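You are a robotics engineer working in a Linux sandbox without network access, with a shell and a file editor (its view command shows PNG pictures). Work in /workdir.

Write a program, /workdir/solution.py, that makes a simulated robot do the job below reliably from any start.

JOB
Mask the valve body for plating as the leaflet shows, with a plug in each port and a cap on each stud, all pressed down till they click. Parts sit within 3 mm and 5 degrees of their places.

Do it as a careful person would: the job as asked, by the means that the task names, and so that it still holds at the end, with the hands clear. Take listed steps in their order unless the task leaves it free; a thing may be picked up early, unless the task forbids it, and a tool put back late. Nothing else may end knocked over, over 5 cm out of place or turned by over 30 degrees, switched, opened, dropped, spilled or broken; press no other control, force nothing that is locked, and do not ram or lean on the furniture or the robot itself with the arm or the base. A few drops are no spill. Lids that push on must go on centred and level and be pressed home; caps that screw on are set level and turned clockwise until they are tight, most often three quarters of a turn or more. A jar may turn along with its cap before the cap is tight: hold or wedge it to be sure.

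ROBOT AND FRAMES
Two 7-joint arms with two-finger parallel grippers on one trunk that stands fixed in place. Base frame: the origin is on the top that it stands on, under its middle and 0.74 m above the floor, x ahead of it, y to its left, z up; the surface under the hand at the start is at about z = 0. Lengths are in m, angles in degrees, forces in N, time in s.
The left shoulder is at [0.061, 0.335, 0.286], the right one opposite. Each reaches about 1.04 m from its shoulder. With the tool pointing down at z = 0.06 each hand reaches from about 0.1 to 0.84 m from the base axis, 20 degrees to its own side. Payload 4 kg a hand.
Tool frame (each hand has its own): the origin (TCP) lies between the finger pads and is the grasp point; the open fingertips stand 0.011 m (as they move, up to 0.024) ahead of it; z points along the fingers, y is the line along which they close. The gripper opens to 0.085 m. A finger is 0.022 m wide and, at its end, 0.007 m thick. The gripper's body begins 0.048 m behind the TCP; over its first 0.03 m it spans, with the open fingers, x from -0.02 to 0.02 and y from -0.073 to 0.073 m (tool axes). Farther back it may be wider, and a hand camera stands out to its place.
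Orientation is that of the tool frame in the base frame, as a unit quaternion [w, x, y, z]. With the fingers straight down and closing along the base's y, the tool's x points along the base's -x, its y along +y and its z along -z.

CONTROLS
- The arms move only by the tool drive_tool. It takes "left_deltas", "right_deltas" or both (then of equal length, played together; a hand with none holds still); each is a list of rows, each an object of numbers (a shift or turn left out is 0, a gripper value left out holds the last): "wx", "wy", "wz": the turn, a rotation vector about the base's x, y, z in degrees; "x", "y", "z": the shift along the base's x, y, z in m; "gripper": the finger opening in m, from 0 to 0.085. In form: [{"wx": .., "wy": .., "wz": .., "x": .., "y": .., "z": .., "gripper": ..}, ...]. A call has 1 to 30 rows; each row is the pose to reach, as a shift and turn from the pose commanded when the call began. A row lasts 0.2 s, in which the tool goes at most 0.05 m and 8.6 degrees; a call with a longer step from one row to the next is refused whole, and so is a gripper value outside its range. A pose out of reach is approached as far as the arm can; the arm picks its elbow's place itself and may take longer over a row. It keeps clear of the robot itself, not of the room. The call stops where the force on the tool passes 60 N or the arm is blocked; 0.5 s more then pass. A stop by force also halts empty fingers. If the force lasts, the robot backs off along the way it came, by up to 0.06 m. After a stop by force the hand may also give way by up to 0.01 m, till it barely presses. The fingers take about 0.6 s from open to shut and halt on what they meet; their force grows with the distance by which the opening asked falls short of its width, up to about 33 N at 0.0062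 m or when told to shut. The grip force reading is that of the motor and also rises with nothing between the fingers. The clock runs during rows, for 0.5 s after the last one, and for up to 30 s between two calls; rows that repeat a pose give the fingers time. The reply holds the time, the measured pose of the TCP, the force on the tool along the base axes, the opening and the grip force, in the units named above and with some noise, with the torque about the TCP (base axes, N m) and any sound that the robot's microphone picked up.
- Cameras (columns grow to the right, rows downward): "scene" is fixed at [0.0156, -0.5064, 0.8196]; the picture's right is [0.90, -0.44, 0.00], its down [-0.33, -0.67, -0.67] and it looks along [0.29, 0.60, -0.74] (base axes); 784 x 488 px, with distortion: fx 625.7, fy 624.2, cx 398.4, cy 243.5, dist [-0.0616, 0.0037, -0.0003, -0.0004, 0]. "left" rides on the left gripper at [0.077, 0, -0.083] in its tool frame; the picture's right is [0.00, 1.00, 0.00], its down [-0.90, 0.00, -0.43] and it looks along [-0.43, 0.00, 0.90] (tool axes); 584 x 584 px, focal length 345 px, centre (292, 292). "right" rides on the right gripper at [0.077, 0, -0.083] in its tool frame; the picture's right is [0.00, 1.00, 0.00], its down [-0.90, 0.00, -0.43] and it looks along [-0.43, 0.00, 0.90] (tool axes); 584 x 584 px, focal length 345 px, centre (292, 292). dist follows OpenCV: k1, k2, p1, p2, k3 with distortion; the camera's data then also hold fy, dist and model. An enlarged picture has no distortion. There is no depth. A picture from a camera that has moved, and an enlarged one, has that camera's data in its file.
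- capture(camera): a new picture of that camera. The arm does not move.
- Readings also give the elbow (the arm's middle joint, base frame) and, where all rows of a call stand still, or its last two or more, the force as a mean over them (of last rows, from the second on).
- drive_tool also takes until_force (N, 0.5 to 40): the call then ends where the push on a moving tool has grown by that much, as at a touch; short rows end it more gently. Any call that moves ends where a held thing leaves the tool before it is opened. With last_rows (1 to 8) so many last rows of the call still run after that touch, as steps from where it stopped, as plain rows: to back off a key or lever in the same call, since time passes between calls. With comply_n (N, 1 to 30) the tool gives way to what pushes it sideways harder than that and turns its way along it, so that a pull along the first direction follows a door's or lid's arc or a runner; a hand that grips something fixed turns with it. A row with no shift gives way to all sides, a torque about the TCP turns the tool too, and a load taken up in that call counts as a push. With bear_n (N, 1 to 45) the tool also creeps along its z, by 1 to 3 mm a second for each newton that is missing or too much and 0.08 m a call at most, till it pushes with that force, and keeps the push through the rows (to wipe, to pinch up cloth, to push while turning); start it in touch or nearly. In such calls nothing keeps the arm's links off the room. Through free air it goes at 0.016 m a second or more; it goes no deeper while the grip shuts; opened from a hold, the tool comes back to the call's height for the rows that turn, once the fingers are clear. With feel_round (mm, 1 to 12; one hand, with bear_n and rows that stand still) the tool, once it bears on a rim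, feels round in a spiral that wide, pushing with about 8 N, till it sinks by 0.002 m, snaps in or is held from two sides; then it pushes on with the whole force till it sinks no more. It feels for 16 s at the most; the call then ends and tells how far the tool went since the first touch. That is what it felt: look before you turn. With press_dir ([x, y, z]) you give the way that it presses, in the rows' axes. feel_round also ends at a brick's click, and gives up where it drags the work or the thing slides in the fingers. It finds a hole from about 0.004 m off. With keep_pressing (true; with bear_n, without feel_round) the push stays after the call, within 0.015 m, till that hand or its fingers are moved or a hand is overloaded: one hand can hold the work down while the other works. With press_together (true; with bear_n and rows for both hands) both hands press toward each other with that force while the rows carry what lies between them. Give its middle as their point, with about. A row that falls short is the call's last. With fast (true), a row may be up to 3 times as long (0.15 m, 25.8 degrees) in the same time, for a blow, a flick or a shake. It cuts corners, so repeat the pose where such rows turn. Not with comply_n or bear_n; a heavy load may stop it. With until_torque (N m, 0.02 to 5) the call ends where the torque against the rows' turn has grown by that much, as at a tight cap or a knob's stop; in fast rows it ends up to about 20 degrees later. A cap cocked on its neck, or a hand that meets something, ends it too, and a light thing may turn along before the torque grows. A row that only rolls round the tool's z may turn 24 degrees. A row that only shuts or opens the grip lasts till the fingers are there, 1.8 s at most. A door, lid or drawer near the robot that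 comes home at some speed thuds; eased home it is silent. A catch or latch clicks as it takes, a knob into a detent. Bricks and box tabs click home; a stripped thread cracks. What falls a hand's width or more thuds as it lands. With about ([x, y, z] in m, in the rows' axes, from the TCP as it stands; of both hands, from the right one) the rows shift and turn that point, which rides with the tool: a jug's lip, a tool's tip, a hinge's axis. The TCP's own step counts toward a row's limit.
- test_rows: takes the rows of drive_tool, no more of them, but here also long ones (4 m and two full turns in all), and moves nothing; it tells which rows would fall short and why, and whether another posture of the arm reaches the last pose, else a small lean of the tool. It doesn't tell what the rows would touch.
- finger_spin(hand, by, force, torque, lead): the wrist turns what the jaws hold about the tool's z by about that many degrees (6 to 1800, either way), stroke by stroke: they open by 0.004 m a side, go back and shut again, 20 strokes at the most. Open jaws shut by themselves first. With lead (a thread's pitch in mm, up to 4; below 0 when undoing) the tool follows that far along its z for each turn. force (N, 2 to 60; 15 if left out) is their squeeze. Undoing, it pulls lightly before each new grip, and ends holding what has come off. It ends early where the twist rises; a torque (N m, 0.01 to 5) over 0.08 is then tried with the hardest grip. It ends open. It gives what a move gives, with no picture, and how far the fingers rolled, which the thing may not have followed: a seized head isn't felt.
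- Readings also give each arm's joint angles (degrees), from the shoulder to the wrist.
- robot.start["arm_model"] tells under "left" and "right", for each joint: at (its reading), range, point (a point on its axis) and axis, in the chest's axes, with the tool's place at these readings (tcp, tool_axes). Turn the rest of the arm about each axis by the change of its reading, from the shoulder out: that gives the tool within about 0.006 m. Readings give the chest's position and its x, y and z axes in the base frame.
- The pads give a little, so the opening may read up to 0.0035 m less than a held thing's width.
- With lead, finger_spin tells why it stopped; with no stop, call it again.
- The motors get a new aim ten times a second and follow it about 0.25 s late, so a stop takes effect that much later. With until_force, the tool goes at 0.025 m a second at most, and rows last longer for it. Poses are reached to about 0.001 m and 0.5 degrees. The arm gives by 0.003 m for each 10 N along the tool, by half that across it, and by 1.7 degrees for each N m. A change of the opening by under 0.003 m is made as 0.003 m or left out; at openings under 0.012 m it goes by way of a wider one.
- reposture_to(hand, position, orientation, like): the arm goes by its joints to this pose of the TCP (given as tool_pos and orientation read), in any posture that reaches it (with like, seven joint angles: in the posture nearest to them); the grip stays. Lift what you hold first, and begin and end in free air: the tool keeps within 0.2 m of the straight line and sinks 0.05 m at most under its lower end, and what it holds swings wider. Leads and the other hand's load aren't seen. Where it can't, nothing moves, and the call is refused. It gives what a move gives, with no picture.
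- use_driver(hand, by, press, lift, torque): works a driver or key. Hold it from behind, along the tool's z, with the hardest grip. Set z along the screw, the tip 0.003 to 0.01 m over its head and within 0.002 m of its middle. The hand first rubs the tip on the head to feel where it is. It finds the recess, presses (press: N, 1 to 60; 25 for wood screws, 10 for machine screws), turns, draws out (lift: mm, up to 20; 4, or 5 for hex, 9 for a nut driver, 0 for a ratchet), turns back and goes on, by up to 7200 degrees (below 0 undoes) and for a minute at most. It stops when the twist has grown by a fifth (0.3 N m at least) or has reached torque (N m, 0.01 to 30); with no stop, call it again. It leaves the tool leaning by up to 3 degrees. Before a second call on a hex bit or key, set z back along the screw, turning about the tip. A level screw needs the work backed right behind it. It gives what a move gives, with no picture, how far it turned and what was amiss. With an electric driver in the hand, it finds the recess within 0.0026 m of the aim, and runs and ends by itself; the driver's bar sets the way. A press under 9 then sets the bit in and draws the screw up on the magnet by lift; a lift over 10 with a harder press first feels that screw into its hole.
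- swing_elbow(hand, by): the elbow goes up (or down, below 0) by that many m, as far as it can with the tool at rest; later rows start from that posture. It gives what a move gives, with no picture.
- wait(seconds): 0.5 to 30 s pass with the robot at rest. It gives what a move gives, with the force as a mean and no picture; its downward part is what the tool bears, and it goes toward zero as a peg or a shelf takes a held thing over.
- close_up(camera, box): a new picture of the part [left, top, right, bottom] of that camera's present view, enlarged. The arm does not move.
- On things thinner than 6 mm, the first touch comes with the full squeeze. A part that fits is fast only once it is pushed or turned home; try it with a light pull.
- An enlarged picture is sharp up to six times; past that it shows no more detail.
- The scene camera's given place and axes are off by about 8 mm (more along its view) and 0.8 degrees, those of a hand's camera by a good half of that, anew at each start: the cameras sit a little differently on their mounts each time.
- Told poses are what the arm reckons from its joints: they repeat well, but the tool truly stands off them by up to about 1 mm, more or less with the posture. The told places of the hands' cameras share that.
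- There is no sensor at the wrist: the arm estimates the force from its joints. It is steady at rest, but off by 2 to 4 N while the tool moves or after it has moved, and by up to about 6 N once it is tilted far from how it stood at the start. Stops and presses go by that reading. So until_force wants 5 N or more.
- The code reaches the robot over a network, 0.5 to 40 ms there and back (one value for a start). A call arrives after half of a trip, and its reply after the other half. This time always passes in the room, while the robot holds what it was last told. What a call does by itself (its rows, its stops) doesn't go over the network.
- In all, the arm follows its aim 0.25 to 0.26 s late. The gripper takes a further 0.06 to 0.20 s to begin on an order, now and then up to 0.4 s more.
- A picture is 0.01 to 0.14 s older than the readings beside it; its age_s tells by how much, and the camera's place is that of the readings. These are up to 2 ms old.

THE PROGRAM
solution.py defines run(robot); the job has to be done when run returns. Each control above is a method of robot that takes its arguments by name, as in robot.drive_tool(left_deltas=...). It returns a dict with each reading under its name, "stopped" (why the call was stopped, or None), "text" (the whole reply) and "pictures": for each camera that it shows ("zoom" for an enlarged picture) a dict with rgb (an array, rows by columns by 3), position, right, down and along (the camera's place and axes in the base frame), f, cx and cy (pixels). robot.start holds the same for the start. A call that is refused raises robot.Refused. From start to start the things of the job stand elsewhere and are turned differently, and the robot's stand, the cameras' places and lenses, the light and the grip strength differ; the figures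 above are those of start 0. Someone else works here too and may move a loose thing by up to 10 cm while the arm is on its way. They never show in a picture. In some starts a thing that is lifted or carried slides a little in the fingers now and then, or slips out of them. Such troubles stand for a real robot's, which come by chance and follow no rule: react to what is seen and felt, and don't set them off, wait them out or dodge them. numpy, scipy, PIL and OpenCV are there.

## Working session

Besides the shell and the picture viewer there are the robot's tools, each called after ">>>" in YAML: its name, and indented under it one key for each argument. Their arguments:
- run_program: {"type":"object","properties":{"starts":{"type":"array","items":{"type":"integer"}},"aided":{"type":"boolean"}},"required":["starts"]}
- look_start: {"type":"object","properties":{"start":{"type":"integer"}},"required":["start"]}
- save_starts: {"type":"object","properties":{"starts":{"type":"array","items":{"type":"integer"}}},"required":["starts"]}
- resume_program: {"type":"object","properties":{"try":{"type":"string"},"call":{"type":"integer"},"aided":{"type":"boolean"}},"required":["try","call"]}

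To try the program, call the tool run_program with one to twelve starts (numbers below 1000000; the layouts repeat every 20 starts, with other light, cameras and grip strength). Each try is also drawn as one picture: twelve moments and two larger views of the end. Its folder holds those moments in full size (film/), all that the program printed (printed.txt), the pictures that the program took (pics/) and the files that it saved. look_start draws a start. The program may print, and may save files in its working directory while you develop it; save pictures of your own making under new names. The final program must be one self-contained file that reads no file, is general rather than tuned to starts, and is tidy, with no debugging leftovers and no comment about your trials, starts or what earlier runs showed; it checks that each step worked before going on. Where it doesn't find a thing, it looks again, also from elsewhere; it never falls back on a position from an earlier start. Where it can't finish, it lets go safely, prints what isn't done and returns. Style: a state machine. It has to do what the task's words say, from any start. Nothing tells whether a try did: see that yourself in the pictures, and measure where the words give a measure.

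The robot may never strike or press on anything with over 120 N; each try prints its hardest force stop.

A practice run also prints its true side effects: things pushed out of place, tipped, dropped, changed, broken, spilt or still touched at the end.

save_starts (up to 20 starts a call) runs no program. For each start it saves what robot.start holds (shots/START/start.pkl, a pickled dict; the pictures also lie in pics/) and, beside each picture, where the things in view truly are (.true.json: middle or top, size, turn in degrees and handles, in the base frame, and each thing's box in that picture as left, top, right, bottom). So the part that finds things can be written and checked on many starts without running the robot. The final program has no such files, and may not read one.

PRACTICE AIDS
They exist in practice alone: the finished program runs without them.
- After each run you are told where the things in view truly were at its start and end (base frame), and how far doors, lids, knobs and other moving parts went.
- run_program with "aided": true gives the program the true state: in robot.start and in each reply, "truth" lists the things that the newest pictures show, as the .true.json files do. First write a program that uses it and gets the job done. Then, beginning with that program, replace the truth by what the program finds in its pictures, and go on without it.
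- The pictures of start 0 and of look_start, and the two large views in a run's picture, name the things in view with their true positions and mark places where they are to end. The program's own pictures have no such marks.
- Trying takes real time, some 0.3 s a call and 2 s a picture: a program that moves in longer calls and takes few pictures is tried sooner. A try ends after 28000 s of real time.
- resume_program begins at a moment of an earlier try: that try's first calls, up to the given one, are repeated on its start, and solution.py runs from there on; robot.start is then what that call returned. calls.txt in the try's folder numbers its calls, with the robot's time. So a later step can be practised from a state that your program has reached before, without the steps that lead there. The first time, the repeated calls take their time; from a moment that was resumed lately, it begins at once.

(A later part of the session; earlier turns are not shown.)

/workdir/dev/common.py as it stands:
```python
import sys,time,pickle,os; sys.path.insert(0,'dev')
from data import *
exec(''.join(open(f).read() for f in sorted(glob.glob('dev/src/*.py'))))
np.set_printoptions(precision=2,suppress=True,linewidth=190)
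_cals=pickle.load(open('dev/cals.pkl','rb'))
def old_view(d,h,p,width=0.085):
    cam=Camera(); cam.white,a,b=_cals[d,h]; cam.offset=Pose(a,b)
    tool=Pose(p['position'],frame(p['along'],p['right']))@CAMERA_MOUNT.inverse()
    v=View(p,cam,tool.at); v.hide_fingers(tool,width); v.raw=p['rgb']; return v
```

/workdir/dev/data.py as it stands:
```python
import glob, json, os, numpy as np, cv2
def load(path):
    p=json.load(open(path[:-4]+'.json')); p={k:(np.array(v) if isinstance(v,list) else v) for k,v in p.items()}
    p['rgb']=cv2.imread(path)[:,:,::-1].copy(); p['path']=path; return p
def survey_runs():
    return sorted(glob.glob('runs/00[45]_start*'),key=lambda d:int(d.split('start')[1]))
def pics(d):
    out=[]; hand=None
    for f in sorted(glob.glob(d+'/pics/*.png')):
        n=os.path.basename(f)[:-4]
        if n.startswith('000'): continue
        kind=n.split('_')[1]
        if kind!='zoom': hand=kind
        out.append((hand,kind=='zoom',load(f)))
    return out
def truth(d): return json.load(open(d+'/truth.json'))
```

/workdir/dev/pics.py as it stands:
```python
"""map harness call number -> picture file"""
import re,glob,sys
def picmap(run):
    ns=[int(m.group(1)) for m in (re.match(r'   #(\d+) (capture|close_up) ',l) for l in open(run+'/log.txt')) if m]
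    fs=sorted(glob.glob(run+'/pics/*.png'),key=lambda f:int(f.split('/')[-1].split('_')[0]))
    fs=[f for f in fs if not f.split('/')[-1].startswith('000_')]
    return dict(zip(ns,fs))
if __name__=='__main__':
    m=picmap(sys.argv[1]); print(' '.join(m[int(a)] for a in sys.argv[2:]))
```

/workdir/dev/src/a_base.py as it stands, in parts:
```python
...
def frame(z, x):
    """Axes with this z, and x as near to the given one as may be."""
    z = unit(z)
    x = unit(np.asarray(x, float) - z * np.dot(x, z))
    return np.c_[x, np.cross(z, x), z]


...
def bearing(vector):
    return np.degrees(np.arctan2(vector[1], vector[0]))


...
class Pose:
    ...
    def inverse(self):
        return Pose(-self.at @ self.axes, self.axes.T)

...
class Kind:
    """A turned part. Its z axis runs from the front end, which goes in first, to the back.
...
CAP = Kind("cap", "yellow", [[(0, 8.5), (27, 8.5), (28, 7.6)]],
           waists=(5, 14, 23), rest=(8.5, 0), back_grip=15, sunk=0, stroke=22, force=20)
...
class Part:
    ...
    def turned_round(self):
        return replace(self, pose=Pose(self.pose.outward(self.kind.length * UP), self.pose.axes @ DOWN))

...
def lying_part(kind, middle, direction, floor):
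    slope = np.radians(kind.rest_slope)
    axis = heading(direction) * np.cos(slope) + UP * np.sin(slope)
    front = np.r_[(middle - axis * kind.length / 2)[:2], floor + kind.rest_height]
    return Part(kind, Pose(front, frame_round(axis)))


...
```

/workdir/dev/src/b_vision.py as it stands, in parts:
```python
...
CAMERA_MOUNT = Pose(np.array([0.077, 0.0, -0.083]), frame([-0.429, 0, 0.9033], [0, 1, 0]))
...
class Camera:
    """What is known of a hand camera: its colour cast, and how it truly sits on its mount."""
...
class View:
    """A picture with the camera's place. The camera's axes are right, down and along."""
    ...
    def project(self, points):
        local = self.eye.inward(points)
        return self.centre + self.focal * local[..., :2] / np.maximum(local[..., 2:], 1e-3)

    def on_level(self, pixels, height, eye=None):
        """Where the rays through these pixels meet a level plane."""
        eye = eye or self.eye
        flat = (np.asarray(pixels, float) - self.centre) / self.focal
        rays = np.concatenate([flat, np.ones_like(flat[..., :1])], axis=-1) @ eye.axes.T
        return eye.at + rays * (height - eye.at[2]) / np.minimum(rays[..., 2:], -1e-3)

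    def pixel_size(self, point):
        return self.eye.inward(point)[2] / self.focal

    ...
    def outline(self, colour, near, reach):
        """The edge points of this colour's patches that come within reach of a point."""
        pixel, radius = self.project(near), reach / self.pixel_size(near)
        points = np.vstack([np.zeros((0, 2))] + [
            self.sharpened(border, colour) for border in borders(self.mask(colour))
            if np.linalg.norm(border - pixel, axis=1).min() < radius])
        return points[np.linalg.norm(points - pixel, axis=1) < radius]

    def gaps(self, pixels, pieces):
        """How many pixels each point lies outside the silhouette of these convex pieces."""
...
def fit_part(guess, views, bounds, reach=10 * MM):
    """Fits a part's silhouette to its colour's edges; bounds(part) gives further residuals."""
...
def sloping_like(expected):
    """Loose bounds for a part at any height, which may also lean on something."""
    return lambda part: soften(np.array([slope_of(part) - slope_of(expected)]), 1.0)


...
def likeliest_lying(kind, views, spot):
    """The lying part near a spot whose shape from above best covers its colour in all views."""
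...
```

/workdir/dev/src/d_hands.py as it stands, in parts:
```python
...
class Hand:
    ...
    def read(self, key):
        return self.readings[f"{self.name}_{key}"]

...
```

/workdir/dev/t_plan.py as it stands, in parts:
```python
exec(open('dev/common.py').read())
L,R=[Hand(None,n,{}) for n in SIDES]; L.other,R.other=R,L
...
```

View /workdir/dev/a.png

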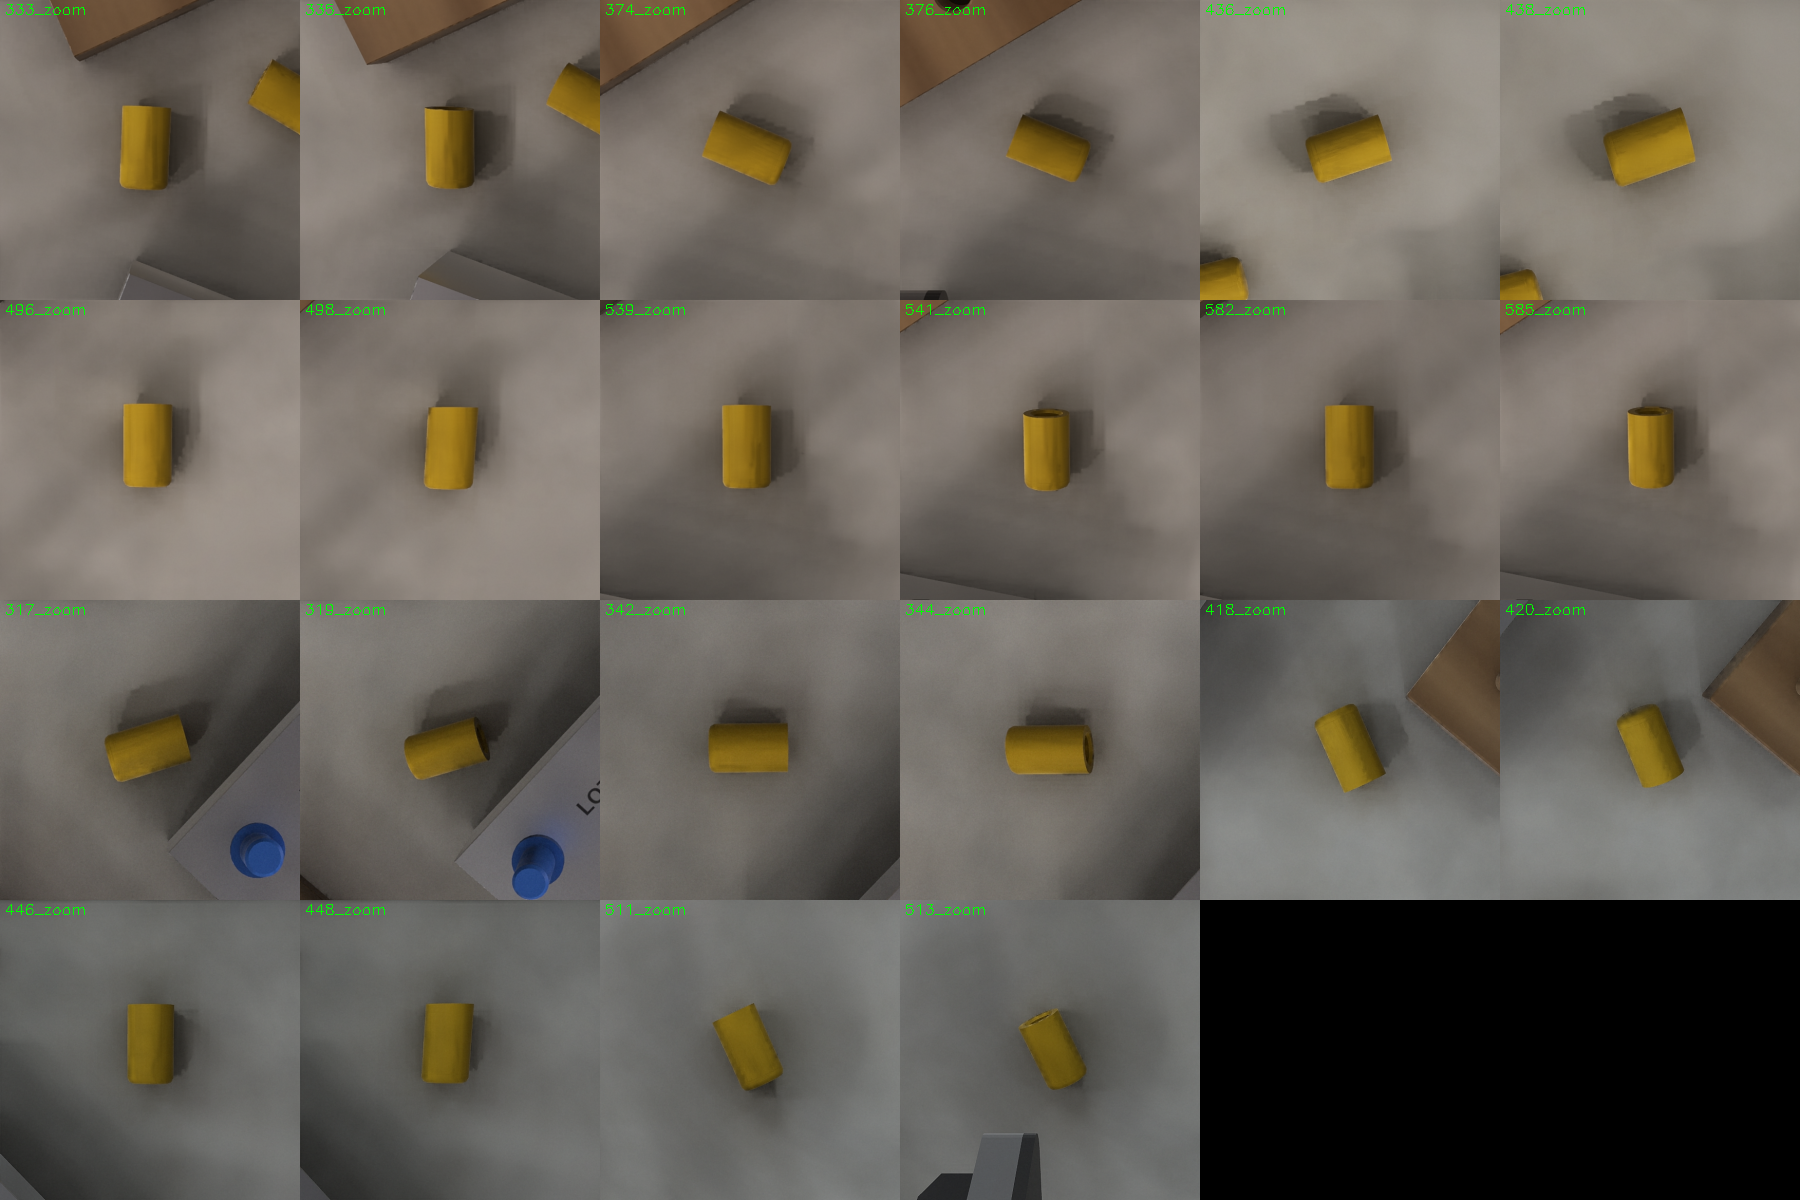

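```bash
cd /workdir && cat > dev/t_cap.py <<'E'
exec(open('dev/common.py').read())
from pics import picmap
def V(run,n,white=None):
    f=picmap(run)[n]; p=load(f); cam=Camera()
    cam.white=np.median(p['rgb'].astype(np.float32).reshape(-1,3),axis=0)
    tool=Pose(p['position'],frame(p['along'],p['right']))@CAMERA_MOUNT.inverse()
    return View(p,cam,tool.at)
S0,S1='runs/010_start0','runs/010_start1'
over=[(S0,n) for n in (289,291,328,330,387,389,444,446,486,488,528,530)]+[(S1,n) for n in (275,277,299,301,371,373,397,399,460,462)]
pre=[(S0,n) for n in (295,301,307,334,393,450,492,534)]+[(S1,n) for n in (281,305,311,317,378,403)]
views=[V(*a) for a in over+pre]
def cost(v,part):
    e=v.outline('yellow',part.middle,0.024); g=v.gaps(e,part.pieces)*v.pixel_size(part.middle)
    return np.mean(1/(1+(g/0.0002)**2))
def mk(prof): return Kind("cap","yellow",[prof],waists=(5,),rest=(8.5,0),back_grip=15,sunk=0,stroke=22,force=20)
guesses=[]
for v in views:
    spot=v.on_level(np.array([292.,292]),0.0085)
    l=likeliest_lying(CAP,[v],spot); guesses.append(lying_part(CAP,np.r_[v.on_level(v.project(l.middle),0.0085)[:2],0],bearing(l.axis),0))
for prof in ([(0,8.5),(27,8.5),(28,7.6)],[(0,8.5),(26.5,8.5),(28,7)],[(0,8.5),(26,8.5),(28,6.5)],[(0,8.5),(25.5,8.5),(27.3,7.7),(28,6)],[(0,8.5),(26,8.5),(27.4,7.9),(28,6.5)],[(0,8.5),(25,8.5),(27.1,7.6),(28,5.5)]):
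    K=mk(prof); out=[]
    for v,g in zip(views,guesses):
        g=replace(g,kind=K)
        fs=[fit_part(x,[v],sloping_like(x)) for x in (g,g.turned_round())]
        out.append([cost(v,f) for f in fs])
    out=np.array(out); print(prof,out.max(1).mean()); print('  d',out[:,0]-out[:,1])
E
python3 dev/t_cap.py
```

```text
[(0, 8.5), (27, 8.5), (28, 7.6)] 0.8867166879389128
  d [-0.01 -0.01 -0.02  0.01  0.02  0.04 -0.01 -0.01 -0.02  0.   -0.01 -0.06  0.01  0.    0.02  0.02  0.01 -0.01 -0.02 -0.02 -0.02 -0.06 -0.07 -0.08 -0.08  0.12  0.13 -0.12 -0.12 -0.09 -0.
 -0.11  0.06 -0.11  0.12 -0.12]
[(0, 8.5), (26.5, 8.5), (28, 7)] 0.9023859409597988
  d [-0.05  0.04 -0.05  0.06  0.05  0.09 -0.06 -0.04 -0.06 -0.1  -0.05 -0.08  0.05  0.09  0.05  0.11  0.05 -0.02 -0.06 -0.06 -0.06 -0.12 -0.02 -0.1  -0.03  0.1   0.11 -0.11 -0.1  -0.06 -0.03
 -0.11  0.1  -0.1   0.1  -0.09]
[(0, 8.5), (26, 8.5), (28, 6.5)] 0.8658966093534054
  d [-0.03  0.07 -0.05  0.06  0.05  0.1  -0.06 -0.05 -0.06 -0.1  -0.05 -0.03  0.05  0.07  0.07  0.11  0.04 -0.03 -0.05 -0.06 -0.06 -0.1   0.05 -0.07  0.04  0.02  0.04 -0.04 -0.02 -0.01  0.04
 -0.05  0.1  -0.03  0.03 -0.01]
[(0, 8.5), (25.5, 8.5), (27.3, 7.7), (28, 6)] 0.8923752623648008
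  d [-0.05  0.09 -0.06  0.08  0.07  0.12 -0.07 -0.06 -0.07 -0.12 -0.06 -0.05  0.06  0.11  0.09  0.13  0.06 -0.05 -0.07 -0.08 -0.09 -0.12 -0.03 -0.07 -0.03  0.06  0.07 -0.08 -0.07 -0.06  0.03
 -0.08  0.09 -0.07  0.07 -0.06]
[(0, 8.5), (26, 8.5), (27.4, 7.9), (28, 6.5)] 0.915280155257109
  d [-0.05  0.05 -0.06  0.06  0.06  0.13 -0.06 -0.05 -0.07 -0.11 -0.06 -0.07  0.05  0.1   0.06  0.12  0.05 -0.02 -0.05 -0.06 -0.08 -0.13 -0.05 -0.08 -0.05  0.09  0.1  -0.1  -0.1  -0.08  0.03
 -0.1   0.09 -0.09  0.09 -0.09]
[(0, 8.5), (25, 8.5), (27.1, 7.6), (28, 5.5)] 0.8396594573110729
  d [-0.07  0.09 -0.05  0.07  0.06  0.11 -0.07 -0.07 -0.06 -0.1  -0.06 -0.01  0.06  0.08  0.08  0.1   0.05 -0.06 -0.06 -0.06 -0.08 -0.08 -0.02 -0.03 -0.    0.02  0.03 -0.04 -0.03 -0.04  0.03
 -0.04  0.06 -0.04  0.03 -0.02]
```

```bash
cd /workdir && grep -B14 -A22 REFUSED runs/010_start*/log.txt | cut -c1-220 | sed 's/runs.010_start..log.txt.//' | head -60
```

```text
== PICK site 5 right call 373 real 863
   #374 repos r t651 [ 251.7 -133.4  255.1] F [-0.5, 0.8, 0.5] w25.5    q [ 42  -5  -3 121   0  57 -85]
   #375 repos r t655 [ 271.6 -172.9  207. ] F [-1.2, 2.4, 0.9] w25.5    q [  34    1   -1  125    0   52 -153]
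   #377 drive r t656 [ 271.6 -172.6  104.9] F [0.3, 1.2, 0.4] w28.6    q 
   #378 close_up right
   fit_part cap m1.00 mid [ 278.16 -157.78    8.41] axis [ 0.45  0.89 -0.01] low -0.2 d [-0.86  0.71 -0.16] (0.0s)
   shows_closed_end False (0.0s)
   #379 drive r t659 [ 270.9 -172.1   56.6] F [0.1, 1.5, 1.2] w28.6 {'until_force': 10}   q 
   #380 drive r t661 [ 271.  -171.9   27.1] F [-0.3, 0.5, 1.2] w28.6 {'until_force': 10}   q 
   #381 drive r t662 [ 271.  -171.9   27. ] F [-0.4, 0.5, 1.2] w28.6    q 
   #382 drive r t663 [ 271.1 -171.9   27.1] F [-0.7, 0.9, 1.2] w13.3    q 
   #383 drive r t665 [ 270.9 -171.8   56.8] F [-0.2, 1.2, -0.9] w13.3 {'until_force': 15}   q 
   #384 drive r t666 [ 270.2 -172.5  206.8] F [-1.1, 1.1, -0.4] w13.3    q 
== HAND_OVER site 5 right call 384 real 888
   #385 REFUSED reposture_to it found no way there; nothing moved
!! SETBACK hand_over the right hand found no way: it found no way there; nothing moved
== RECOVER site 5 right call 385 real 889
   #386 drive r t668 [ 270.7 -172.2  276.3] F [-1.0, 1.6, 0.4] w13.3    q 
== PUT_DOWN site 5 right call 386 real 891
   #387 repos r t672 [ 254.4 -110.5  290.1] F [-0.2, 0.0, 0.0] w13.3    q [ 45  -4  -1 114  -1  64 -76]
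   #388 repos r t677 [239.5 -49.2 302.6] F [-0.1, 1.1, -0.3] w13.3    q [ 52  -3  -4 112   0  59   1]
   #389 capture right
   search_valve [261. -10.  42.] yaw -90.0 (0.5s)
   #390 repos r t680 [380.9  11.1 208.6] F [-0.3, 0.1, 0.2] w13.3    q [46 26  0 90  0 62  0]
   #391 drive r t681 [380.6  11.5 106.7] F [-1.0, 1.1, 1.5] w13.3    q 
   #392 drive r t685 [381.   12.   29.3] F [0.0, 1.3, 1.4] w13.3 {'until_force': 8}   q 
   #393 drive r t686 [381.   12.   29.2] F [0.0, 1.2, 1.3] w31.3    q 
   #394 drive r t688 [380.6  11.9 210. ] F [-0.5, 1.6, -0.9] w31.3    q 
== CHOOSE site 5 right call 394 real 927
== INSPECT site 5 right call 394 real 927
   #395 repos r t689 [330.1 -42.  302.3] F [1.7, 1.4, 0.8] w31.3    q [ 44   4  -2 104   0  59   0]
   #396 capture right
   search_valve [259. -11.  42.] yaw -90.0 (0.6s)
   #397 close_up right
   #398 repos r t692 [259.2  29.8 302.3] F [0.3, 1.1, 0.5] w31.3    q [ 60   7  -3 101   4  60 -18]
   #399 close_up right
   fit_part cap m0.81 mid [373.39   3.24   6.46] axis [0.68 0.73 0.01] low -2.1 d [ 0.33 -0.17 -2.04] (0.0s)
```

```bash
cd /workdir && awk '/== PRESS/{p=1} /== CHOOSE/{p=0} p' runs/010_start0/log.txt | grep -v covered | cut -c1-260 | sed -n 1,100p
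```

```text
== PRESS site 0 right call 90 real 220
   #91 drive r t193 [170.  -50.2  97.3] F [-0.3, -1.3, 1.6] w9.9 {'until_force': 10}   q 
   #92 drive r t194 [170.  -50.2  97.3] F [-0.3, -1.3, 1.7] w9.9    q 
   #93 drive r t195 [171.4 -50.8  97.3] F [-0.6, -2.6, 0.7] w9.9    q 
   #94 drive r t196 [169.4 -50.1  96.1] F [-1.3, 0.2, 2.4] w9.9    q 
   #95 drive r t199 [170.2 -50.5  82.1] F [-0.9, -0.4, 2.0] w11.5 {'until_force': 8} stopped in row 15 (right hand): the force on the tool changed by as much as was asked; the commanded pose now lies on the row's line, as far along as the tool got ["stopped in
   #96 drive r t201 [170.7 -49.8  73.7] F [-2.2, -4.0, 28.2] w11.5 {'bear_n': 32}  ['heard: snap'] q 
   #97 drive r t203 [170.7 -49.8  73.6] F [-0.8, -1.2, 1.4] w20.5    q 
   #98 drive r t204 [170.4 -50.5 200.7] F [-3.0, -1.1, 0.5] w20.7    q 
== CHECK site 0 right call 98 real 241
   #99 close_up right
   fit_valve [172.6  -78.15  41.17] yaw 45.0 [1.   0.61 0.94 0.97] (0.0s)
== PRESS site 1 left call 161 real 390
   #162 drive l t324 [ 174.3 -105.9   97.7] F [-0.9, 1.0, 1.0] w12.0 {'until_force': 10}   q 
   #163 drive l t325 [ 174.2 -105.7   97.4] F [-1.2, 1.5, 0.2] w12.0    q 
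   #164 drive l t326 [ 175.4 -106.1   97.4] F [-2.7, 2.3, 0.1] w12.0    q 
   #165 drive l t327 [ 173.5 -106.4   97.2] F [-2.6, 2.1, -0.9] w12.0    q 
   #166 drive l t330 [ 174.4 -106.3   81.5] F [-1.7, -0.4, 1.1] w12.0 {'until_force': 8} stopped in row 14 (left hand): the force on the tool changed by as much as was asked; the commanded pose now lies on the row's line, as far along as the tool got ["stopped
   #167 drive l t333 [ 176.1 -107.7   70.7] F [-1.1, 7.3, 27.3] w12.0 {'bear_n': 32}  ['heard: snap'] q 
   #168 drive l t334 [ 176.1 -107.6   70.7] F [-2.2, 0.8, 1.1] w20.5    q 
   #169 drive l t336 [ 173.3 -106.3  197.3] F [-1.6, 2.2, -2.6] w20.5    q 
== CHECK site 1 left call 169 real 412
   #170 close_up left
   fit_valve [172.87 -78.74  41.17] yaw 45.1 [1.   1.   0.92 0.94] (0.1s)
== PRESS site 2 left call 221 real 535
   #222 drive l t422 [ 119.  -101.8   95.2] F [-1.7, 0.0, 2.6] w11.5 {'until_force': 10}   q 
   #223 drive l t423 [ 118.5 -102.4   96.3] F [-1.2, -0.9, 2.2] w11.5    q 
   #224 drive l t424 [ 119.6 -102.7   96.1] F [-1.9, -0.4, 0.8] w11.5    q 
   #225 drive l t425 [ 118.2 -101.9   95.9] F [-0.9, -1.0, 0.2] w11.5    q 
   #226 drive l t428 [ 118.8 -101.7   81. ] F [-1.5, 0.9, 1.2] w11.5 {'until_force': 8} stopped in row 14 (left hand): the force on the tool changed by as much as was asked; the commanded pose now lies on the row's line, as far along as the tool got ["stopped 
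   #227 drive l t431 [ 119.1 -102.5   73. ] F [-1.6, 7.5, 29.3] w11.5 {'bear_n': 32}  ['heard: snap'] q 
   #228 drive l t432 [ 119.  -102.4   72.9] F [-0.7, -0.2, 2.7] w20.7    q 
   #229 drive l t434 [ 118.  -101.   198.4] F [-0.7, 1.1, 0.6] w20.7    q 
== CHECK site 2 left call 229 real 552
   #230 close_up left
   fit_valve [172.96 -78.5   41.17] yaw 45.2 [1.   1.   1.   0.67] (0.1s)
== PRESS site 3 right call 276 real 637
   #277 drive r t510 [200.1 -80.3  95.3] F [-1.6, -1.4, 0.7] w11.5 {'until_force': 10}   q 
   #278 drive r t510 [200.  -80.4  95.2] F [-1.6, -1.4, 0.6] w11.5    q 
   #279 drive r t511 [200.4 -79.3  95. ] F [-1.7, -0.6, -0.5] w11.5    q 
   #280 drive r t512 [200.4 -79.4  95.1] F [-3.3, -1.3, 0.3] w11.5    q 
   #281 drive r t516 [199.8 -80.1  80. ] F [-1.9, -1.4, 1.9] w11.5 {'until_force': 8} stopped in row 14 (right hand): the force on the tool changed by as much as was asked; the commanded pose now lies on the row's line, as far along as the tool got ["stopped i
   #282 drive r t518 [200.3 -80.2  72.8] F [-3.5, -6.0, 28.7] w11.5 {'bear_n': 32}  ['heard: snap'] q 
   #283 drive r t519 [200.4 -80.3  72.6] F [-0.6, -1.1, 1.0] w20.7    q 
   #284 drive r t521 [199.9 -79.5 200.1] F [-3.1, -0.2, 0.0] w20.7    q 
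== CHECK site 3 right call 284 real 653
   #285 close_up right
   fit_valve [172.74 -78.08  41.17] yaw 45.1 [1. 1. 1. 1.] (0.1s)
== PRESS site 4 left call 369 real 844
   #370 drive l t659 [ 149.5 -131.4  111.4] F [-1.4, -0.5, 0.6] w13.6 {'until_force': 10}   q 
   #371 drive l t660 [ 149.2 -131.2  110.8] F [-0.9, -0.5, -0.2] w13.6    q 
   #372 drive l t662 [ 149.  -131.4  105.9] F [0.2, 1.5, 0.1] w13.6 {'until_force': 8} stopped in row 8 (left hand): the force on the tool changed by as much as was asked; the commanded pose now lies on the row's line, as far along as the tool got ["stopped in
   #373 drive l t672 [ 147.7 -132.6   94.1] F [-1.7, 1.5, 0.2] w16.8 {'bear_n': 20, 'feel_round': 4} stopped in row 8 (left hand): it sank and bears again, or is held from two sides; the commanded pose is now the measured one ['the left tool went since the fir
   #374 drive l t674 [ 148.2 -132.4   91.1] F [-2.4, 7.6, 17.9] w16.8 {'bear_n': 20}   q 
   #375 drive l t676 [ 148.2 -132.2   91. ] F [-1.6, 0.9, -0.4] w26.0    q 
   #376 drive l t678 [ 145.3 -131.9  201.1] F [-4.1, 0.4, -0.5] w26.0    q 
== CHECK site 4 left call 376 real 887
   #377 close_up left
   fit_valve [172.87 -78.75  41.17] yaw 45.2 [1. 1. 1. 1.] (0.1s)
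== TAMP site 4 left call 377 real 888
   #378 repos l t679 [ 150.1 -131.8  213.2] F [-1.3, 1.1, -0.6] w26.0    q [  79   26    0   90    0   63 -148]
   #379 drive l t680 [ 149.1 -132.1  123.6] F [0.3, -0.8, 1.3] w0.0    q 
   #380 drive l t684 [ 149.7 -131.6   95.3] F [-0.3, 0.3, 2.0] w0.0 {'until_force': 8} stopped in row 19 (left hand): the force on the tool changed by as much as was asked; the commanded pose now lies on the row's line, as far along as the tool got ['heard: sn
   #381 drive l t686 [ 149.9 -132.    95.1] F [-2.4, 12.4, 40.6] w0.0 {'bear_n': 40}   q 
   #382 drive l t688 [ 149.8 -131.8  190.4] F [-2.9, -0.4, -2.3] w0.0    q 
== CHECK site 4 left call 382 real 903
   #383 close_up left
   fit_valve [172.8  -78.68  41.17] yaw 45.2 [1. 1. 1. 1.] (0.1s)
== PRESS site 5 right call 432 real 1033
   #433 drive r t769 [196.4 -25.7 109.3] F [0.8, -1.3, -0.6] w13.6 {'until_force': 10}   q 
   #434 drive r t770 [196.4 -25.6 109.4] F [0.7, -1.3, -0.6] w13.6    q 
   #435 drive r t772 [196.4 -25.1 105.4] F [0.5, -0.5, 1.4] w13.6 {'until_force': 8} stopped in row 6 (right hand): the force on the tool changed by as much as was asked; the commanded pose now lies on the row's line, as far along as the tool got ["stopped in 
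   #436 drive r t777 [195.9 -25.8  84.4] F [-1.5, -1.3, 1.5] w16.8 {'bear_n': 20, 'feel_round': 4} stopped in row 8 (right hand): it sank and bears again, or is held from two sides; the commanded pose is now the measured one ['the right tool went since the fir
   #437 drive r t779 [195.9 -25.8  84.3] F [-3.0, -4.7, 18.9] w16.8 {'bear_n': 20}   q 
   #438 drive r t780 [195.9 -25.9  84.2] F [-1.4, -1.1, 0.5] w26.0    q 
   #439 drive r t782 [195.9 -24.3 203.1] F [-1.5, 0.4, 1.2] w26.0    q 
== CHECK site 5 right call 439 real 1056
   #440 close_up right
   fit_valve [172.39 -78.62  41.17] yaw 45.1 [1.   1.   0.83 1.  ] (0.1s)
== PRESS site 6 left call 574 real 1314
   #575 drive l t980 [227.3 -55.4 111.4] F [-2.0, 0.9, 0.8] w16.3 {'until_force': 10}   q 
   #576 drive l t981 [226.6 -55.2 109.7] F [-1.9, 0.9, 1.1] w16.8    q 
   #577 drive l t982 [226.5 -55.4 110.8] F [-2.0, 1.8, 0.3] w16.8    q 
   #578 drive l t983 [227.5 -55.9 110.8] F [-2.2, 1.7, -0.5] w16.8    q 
   #579 drive l t988 [226.6 -55.6  86.6] F [0.4, 1.5, 2.3] w16.8 {'until_force': 8} stopped in row 20 (left hand): the force on the tool changed by as much as was asked; the commanded pose now lies on the row's line, as far along as the tool got ["stopped in r
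   #580 drive l t990 [226.6 -55.4  85.2] F [-1.4, 5.6, 19.0] w16.8 {'bear_n': 20}  ['heard: snap'] q 
   #581 drive l t992 [226.6 -55.4  85.1] F [0.4, 1.6, 1.6] w26.0    q 
   #582 drive l t993 [227.7 -54.5 202.4] F [-2.1, -0.5, 1.4] w26.0    q 
== CHECK site 6 left call 582 real 1332
   #583 close_up left
   fit_valve [172.9  -78.87  41.17] yaw 45.2 [1. 1. 1. 1.] (0.1s)
```

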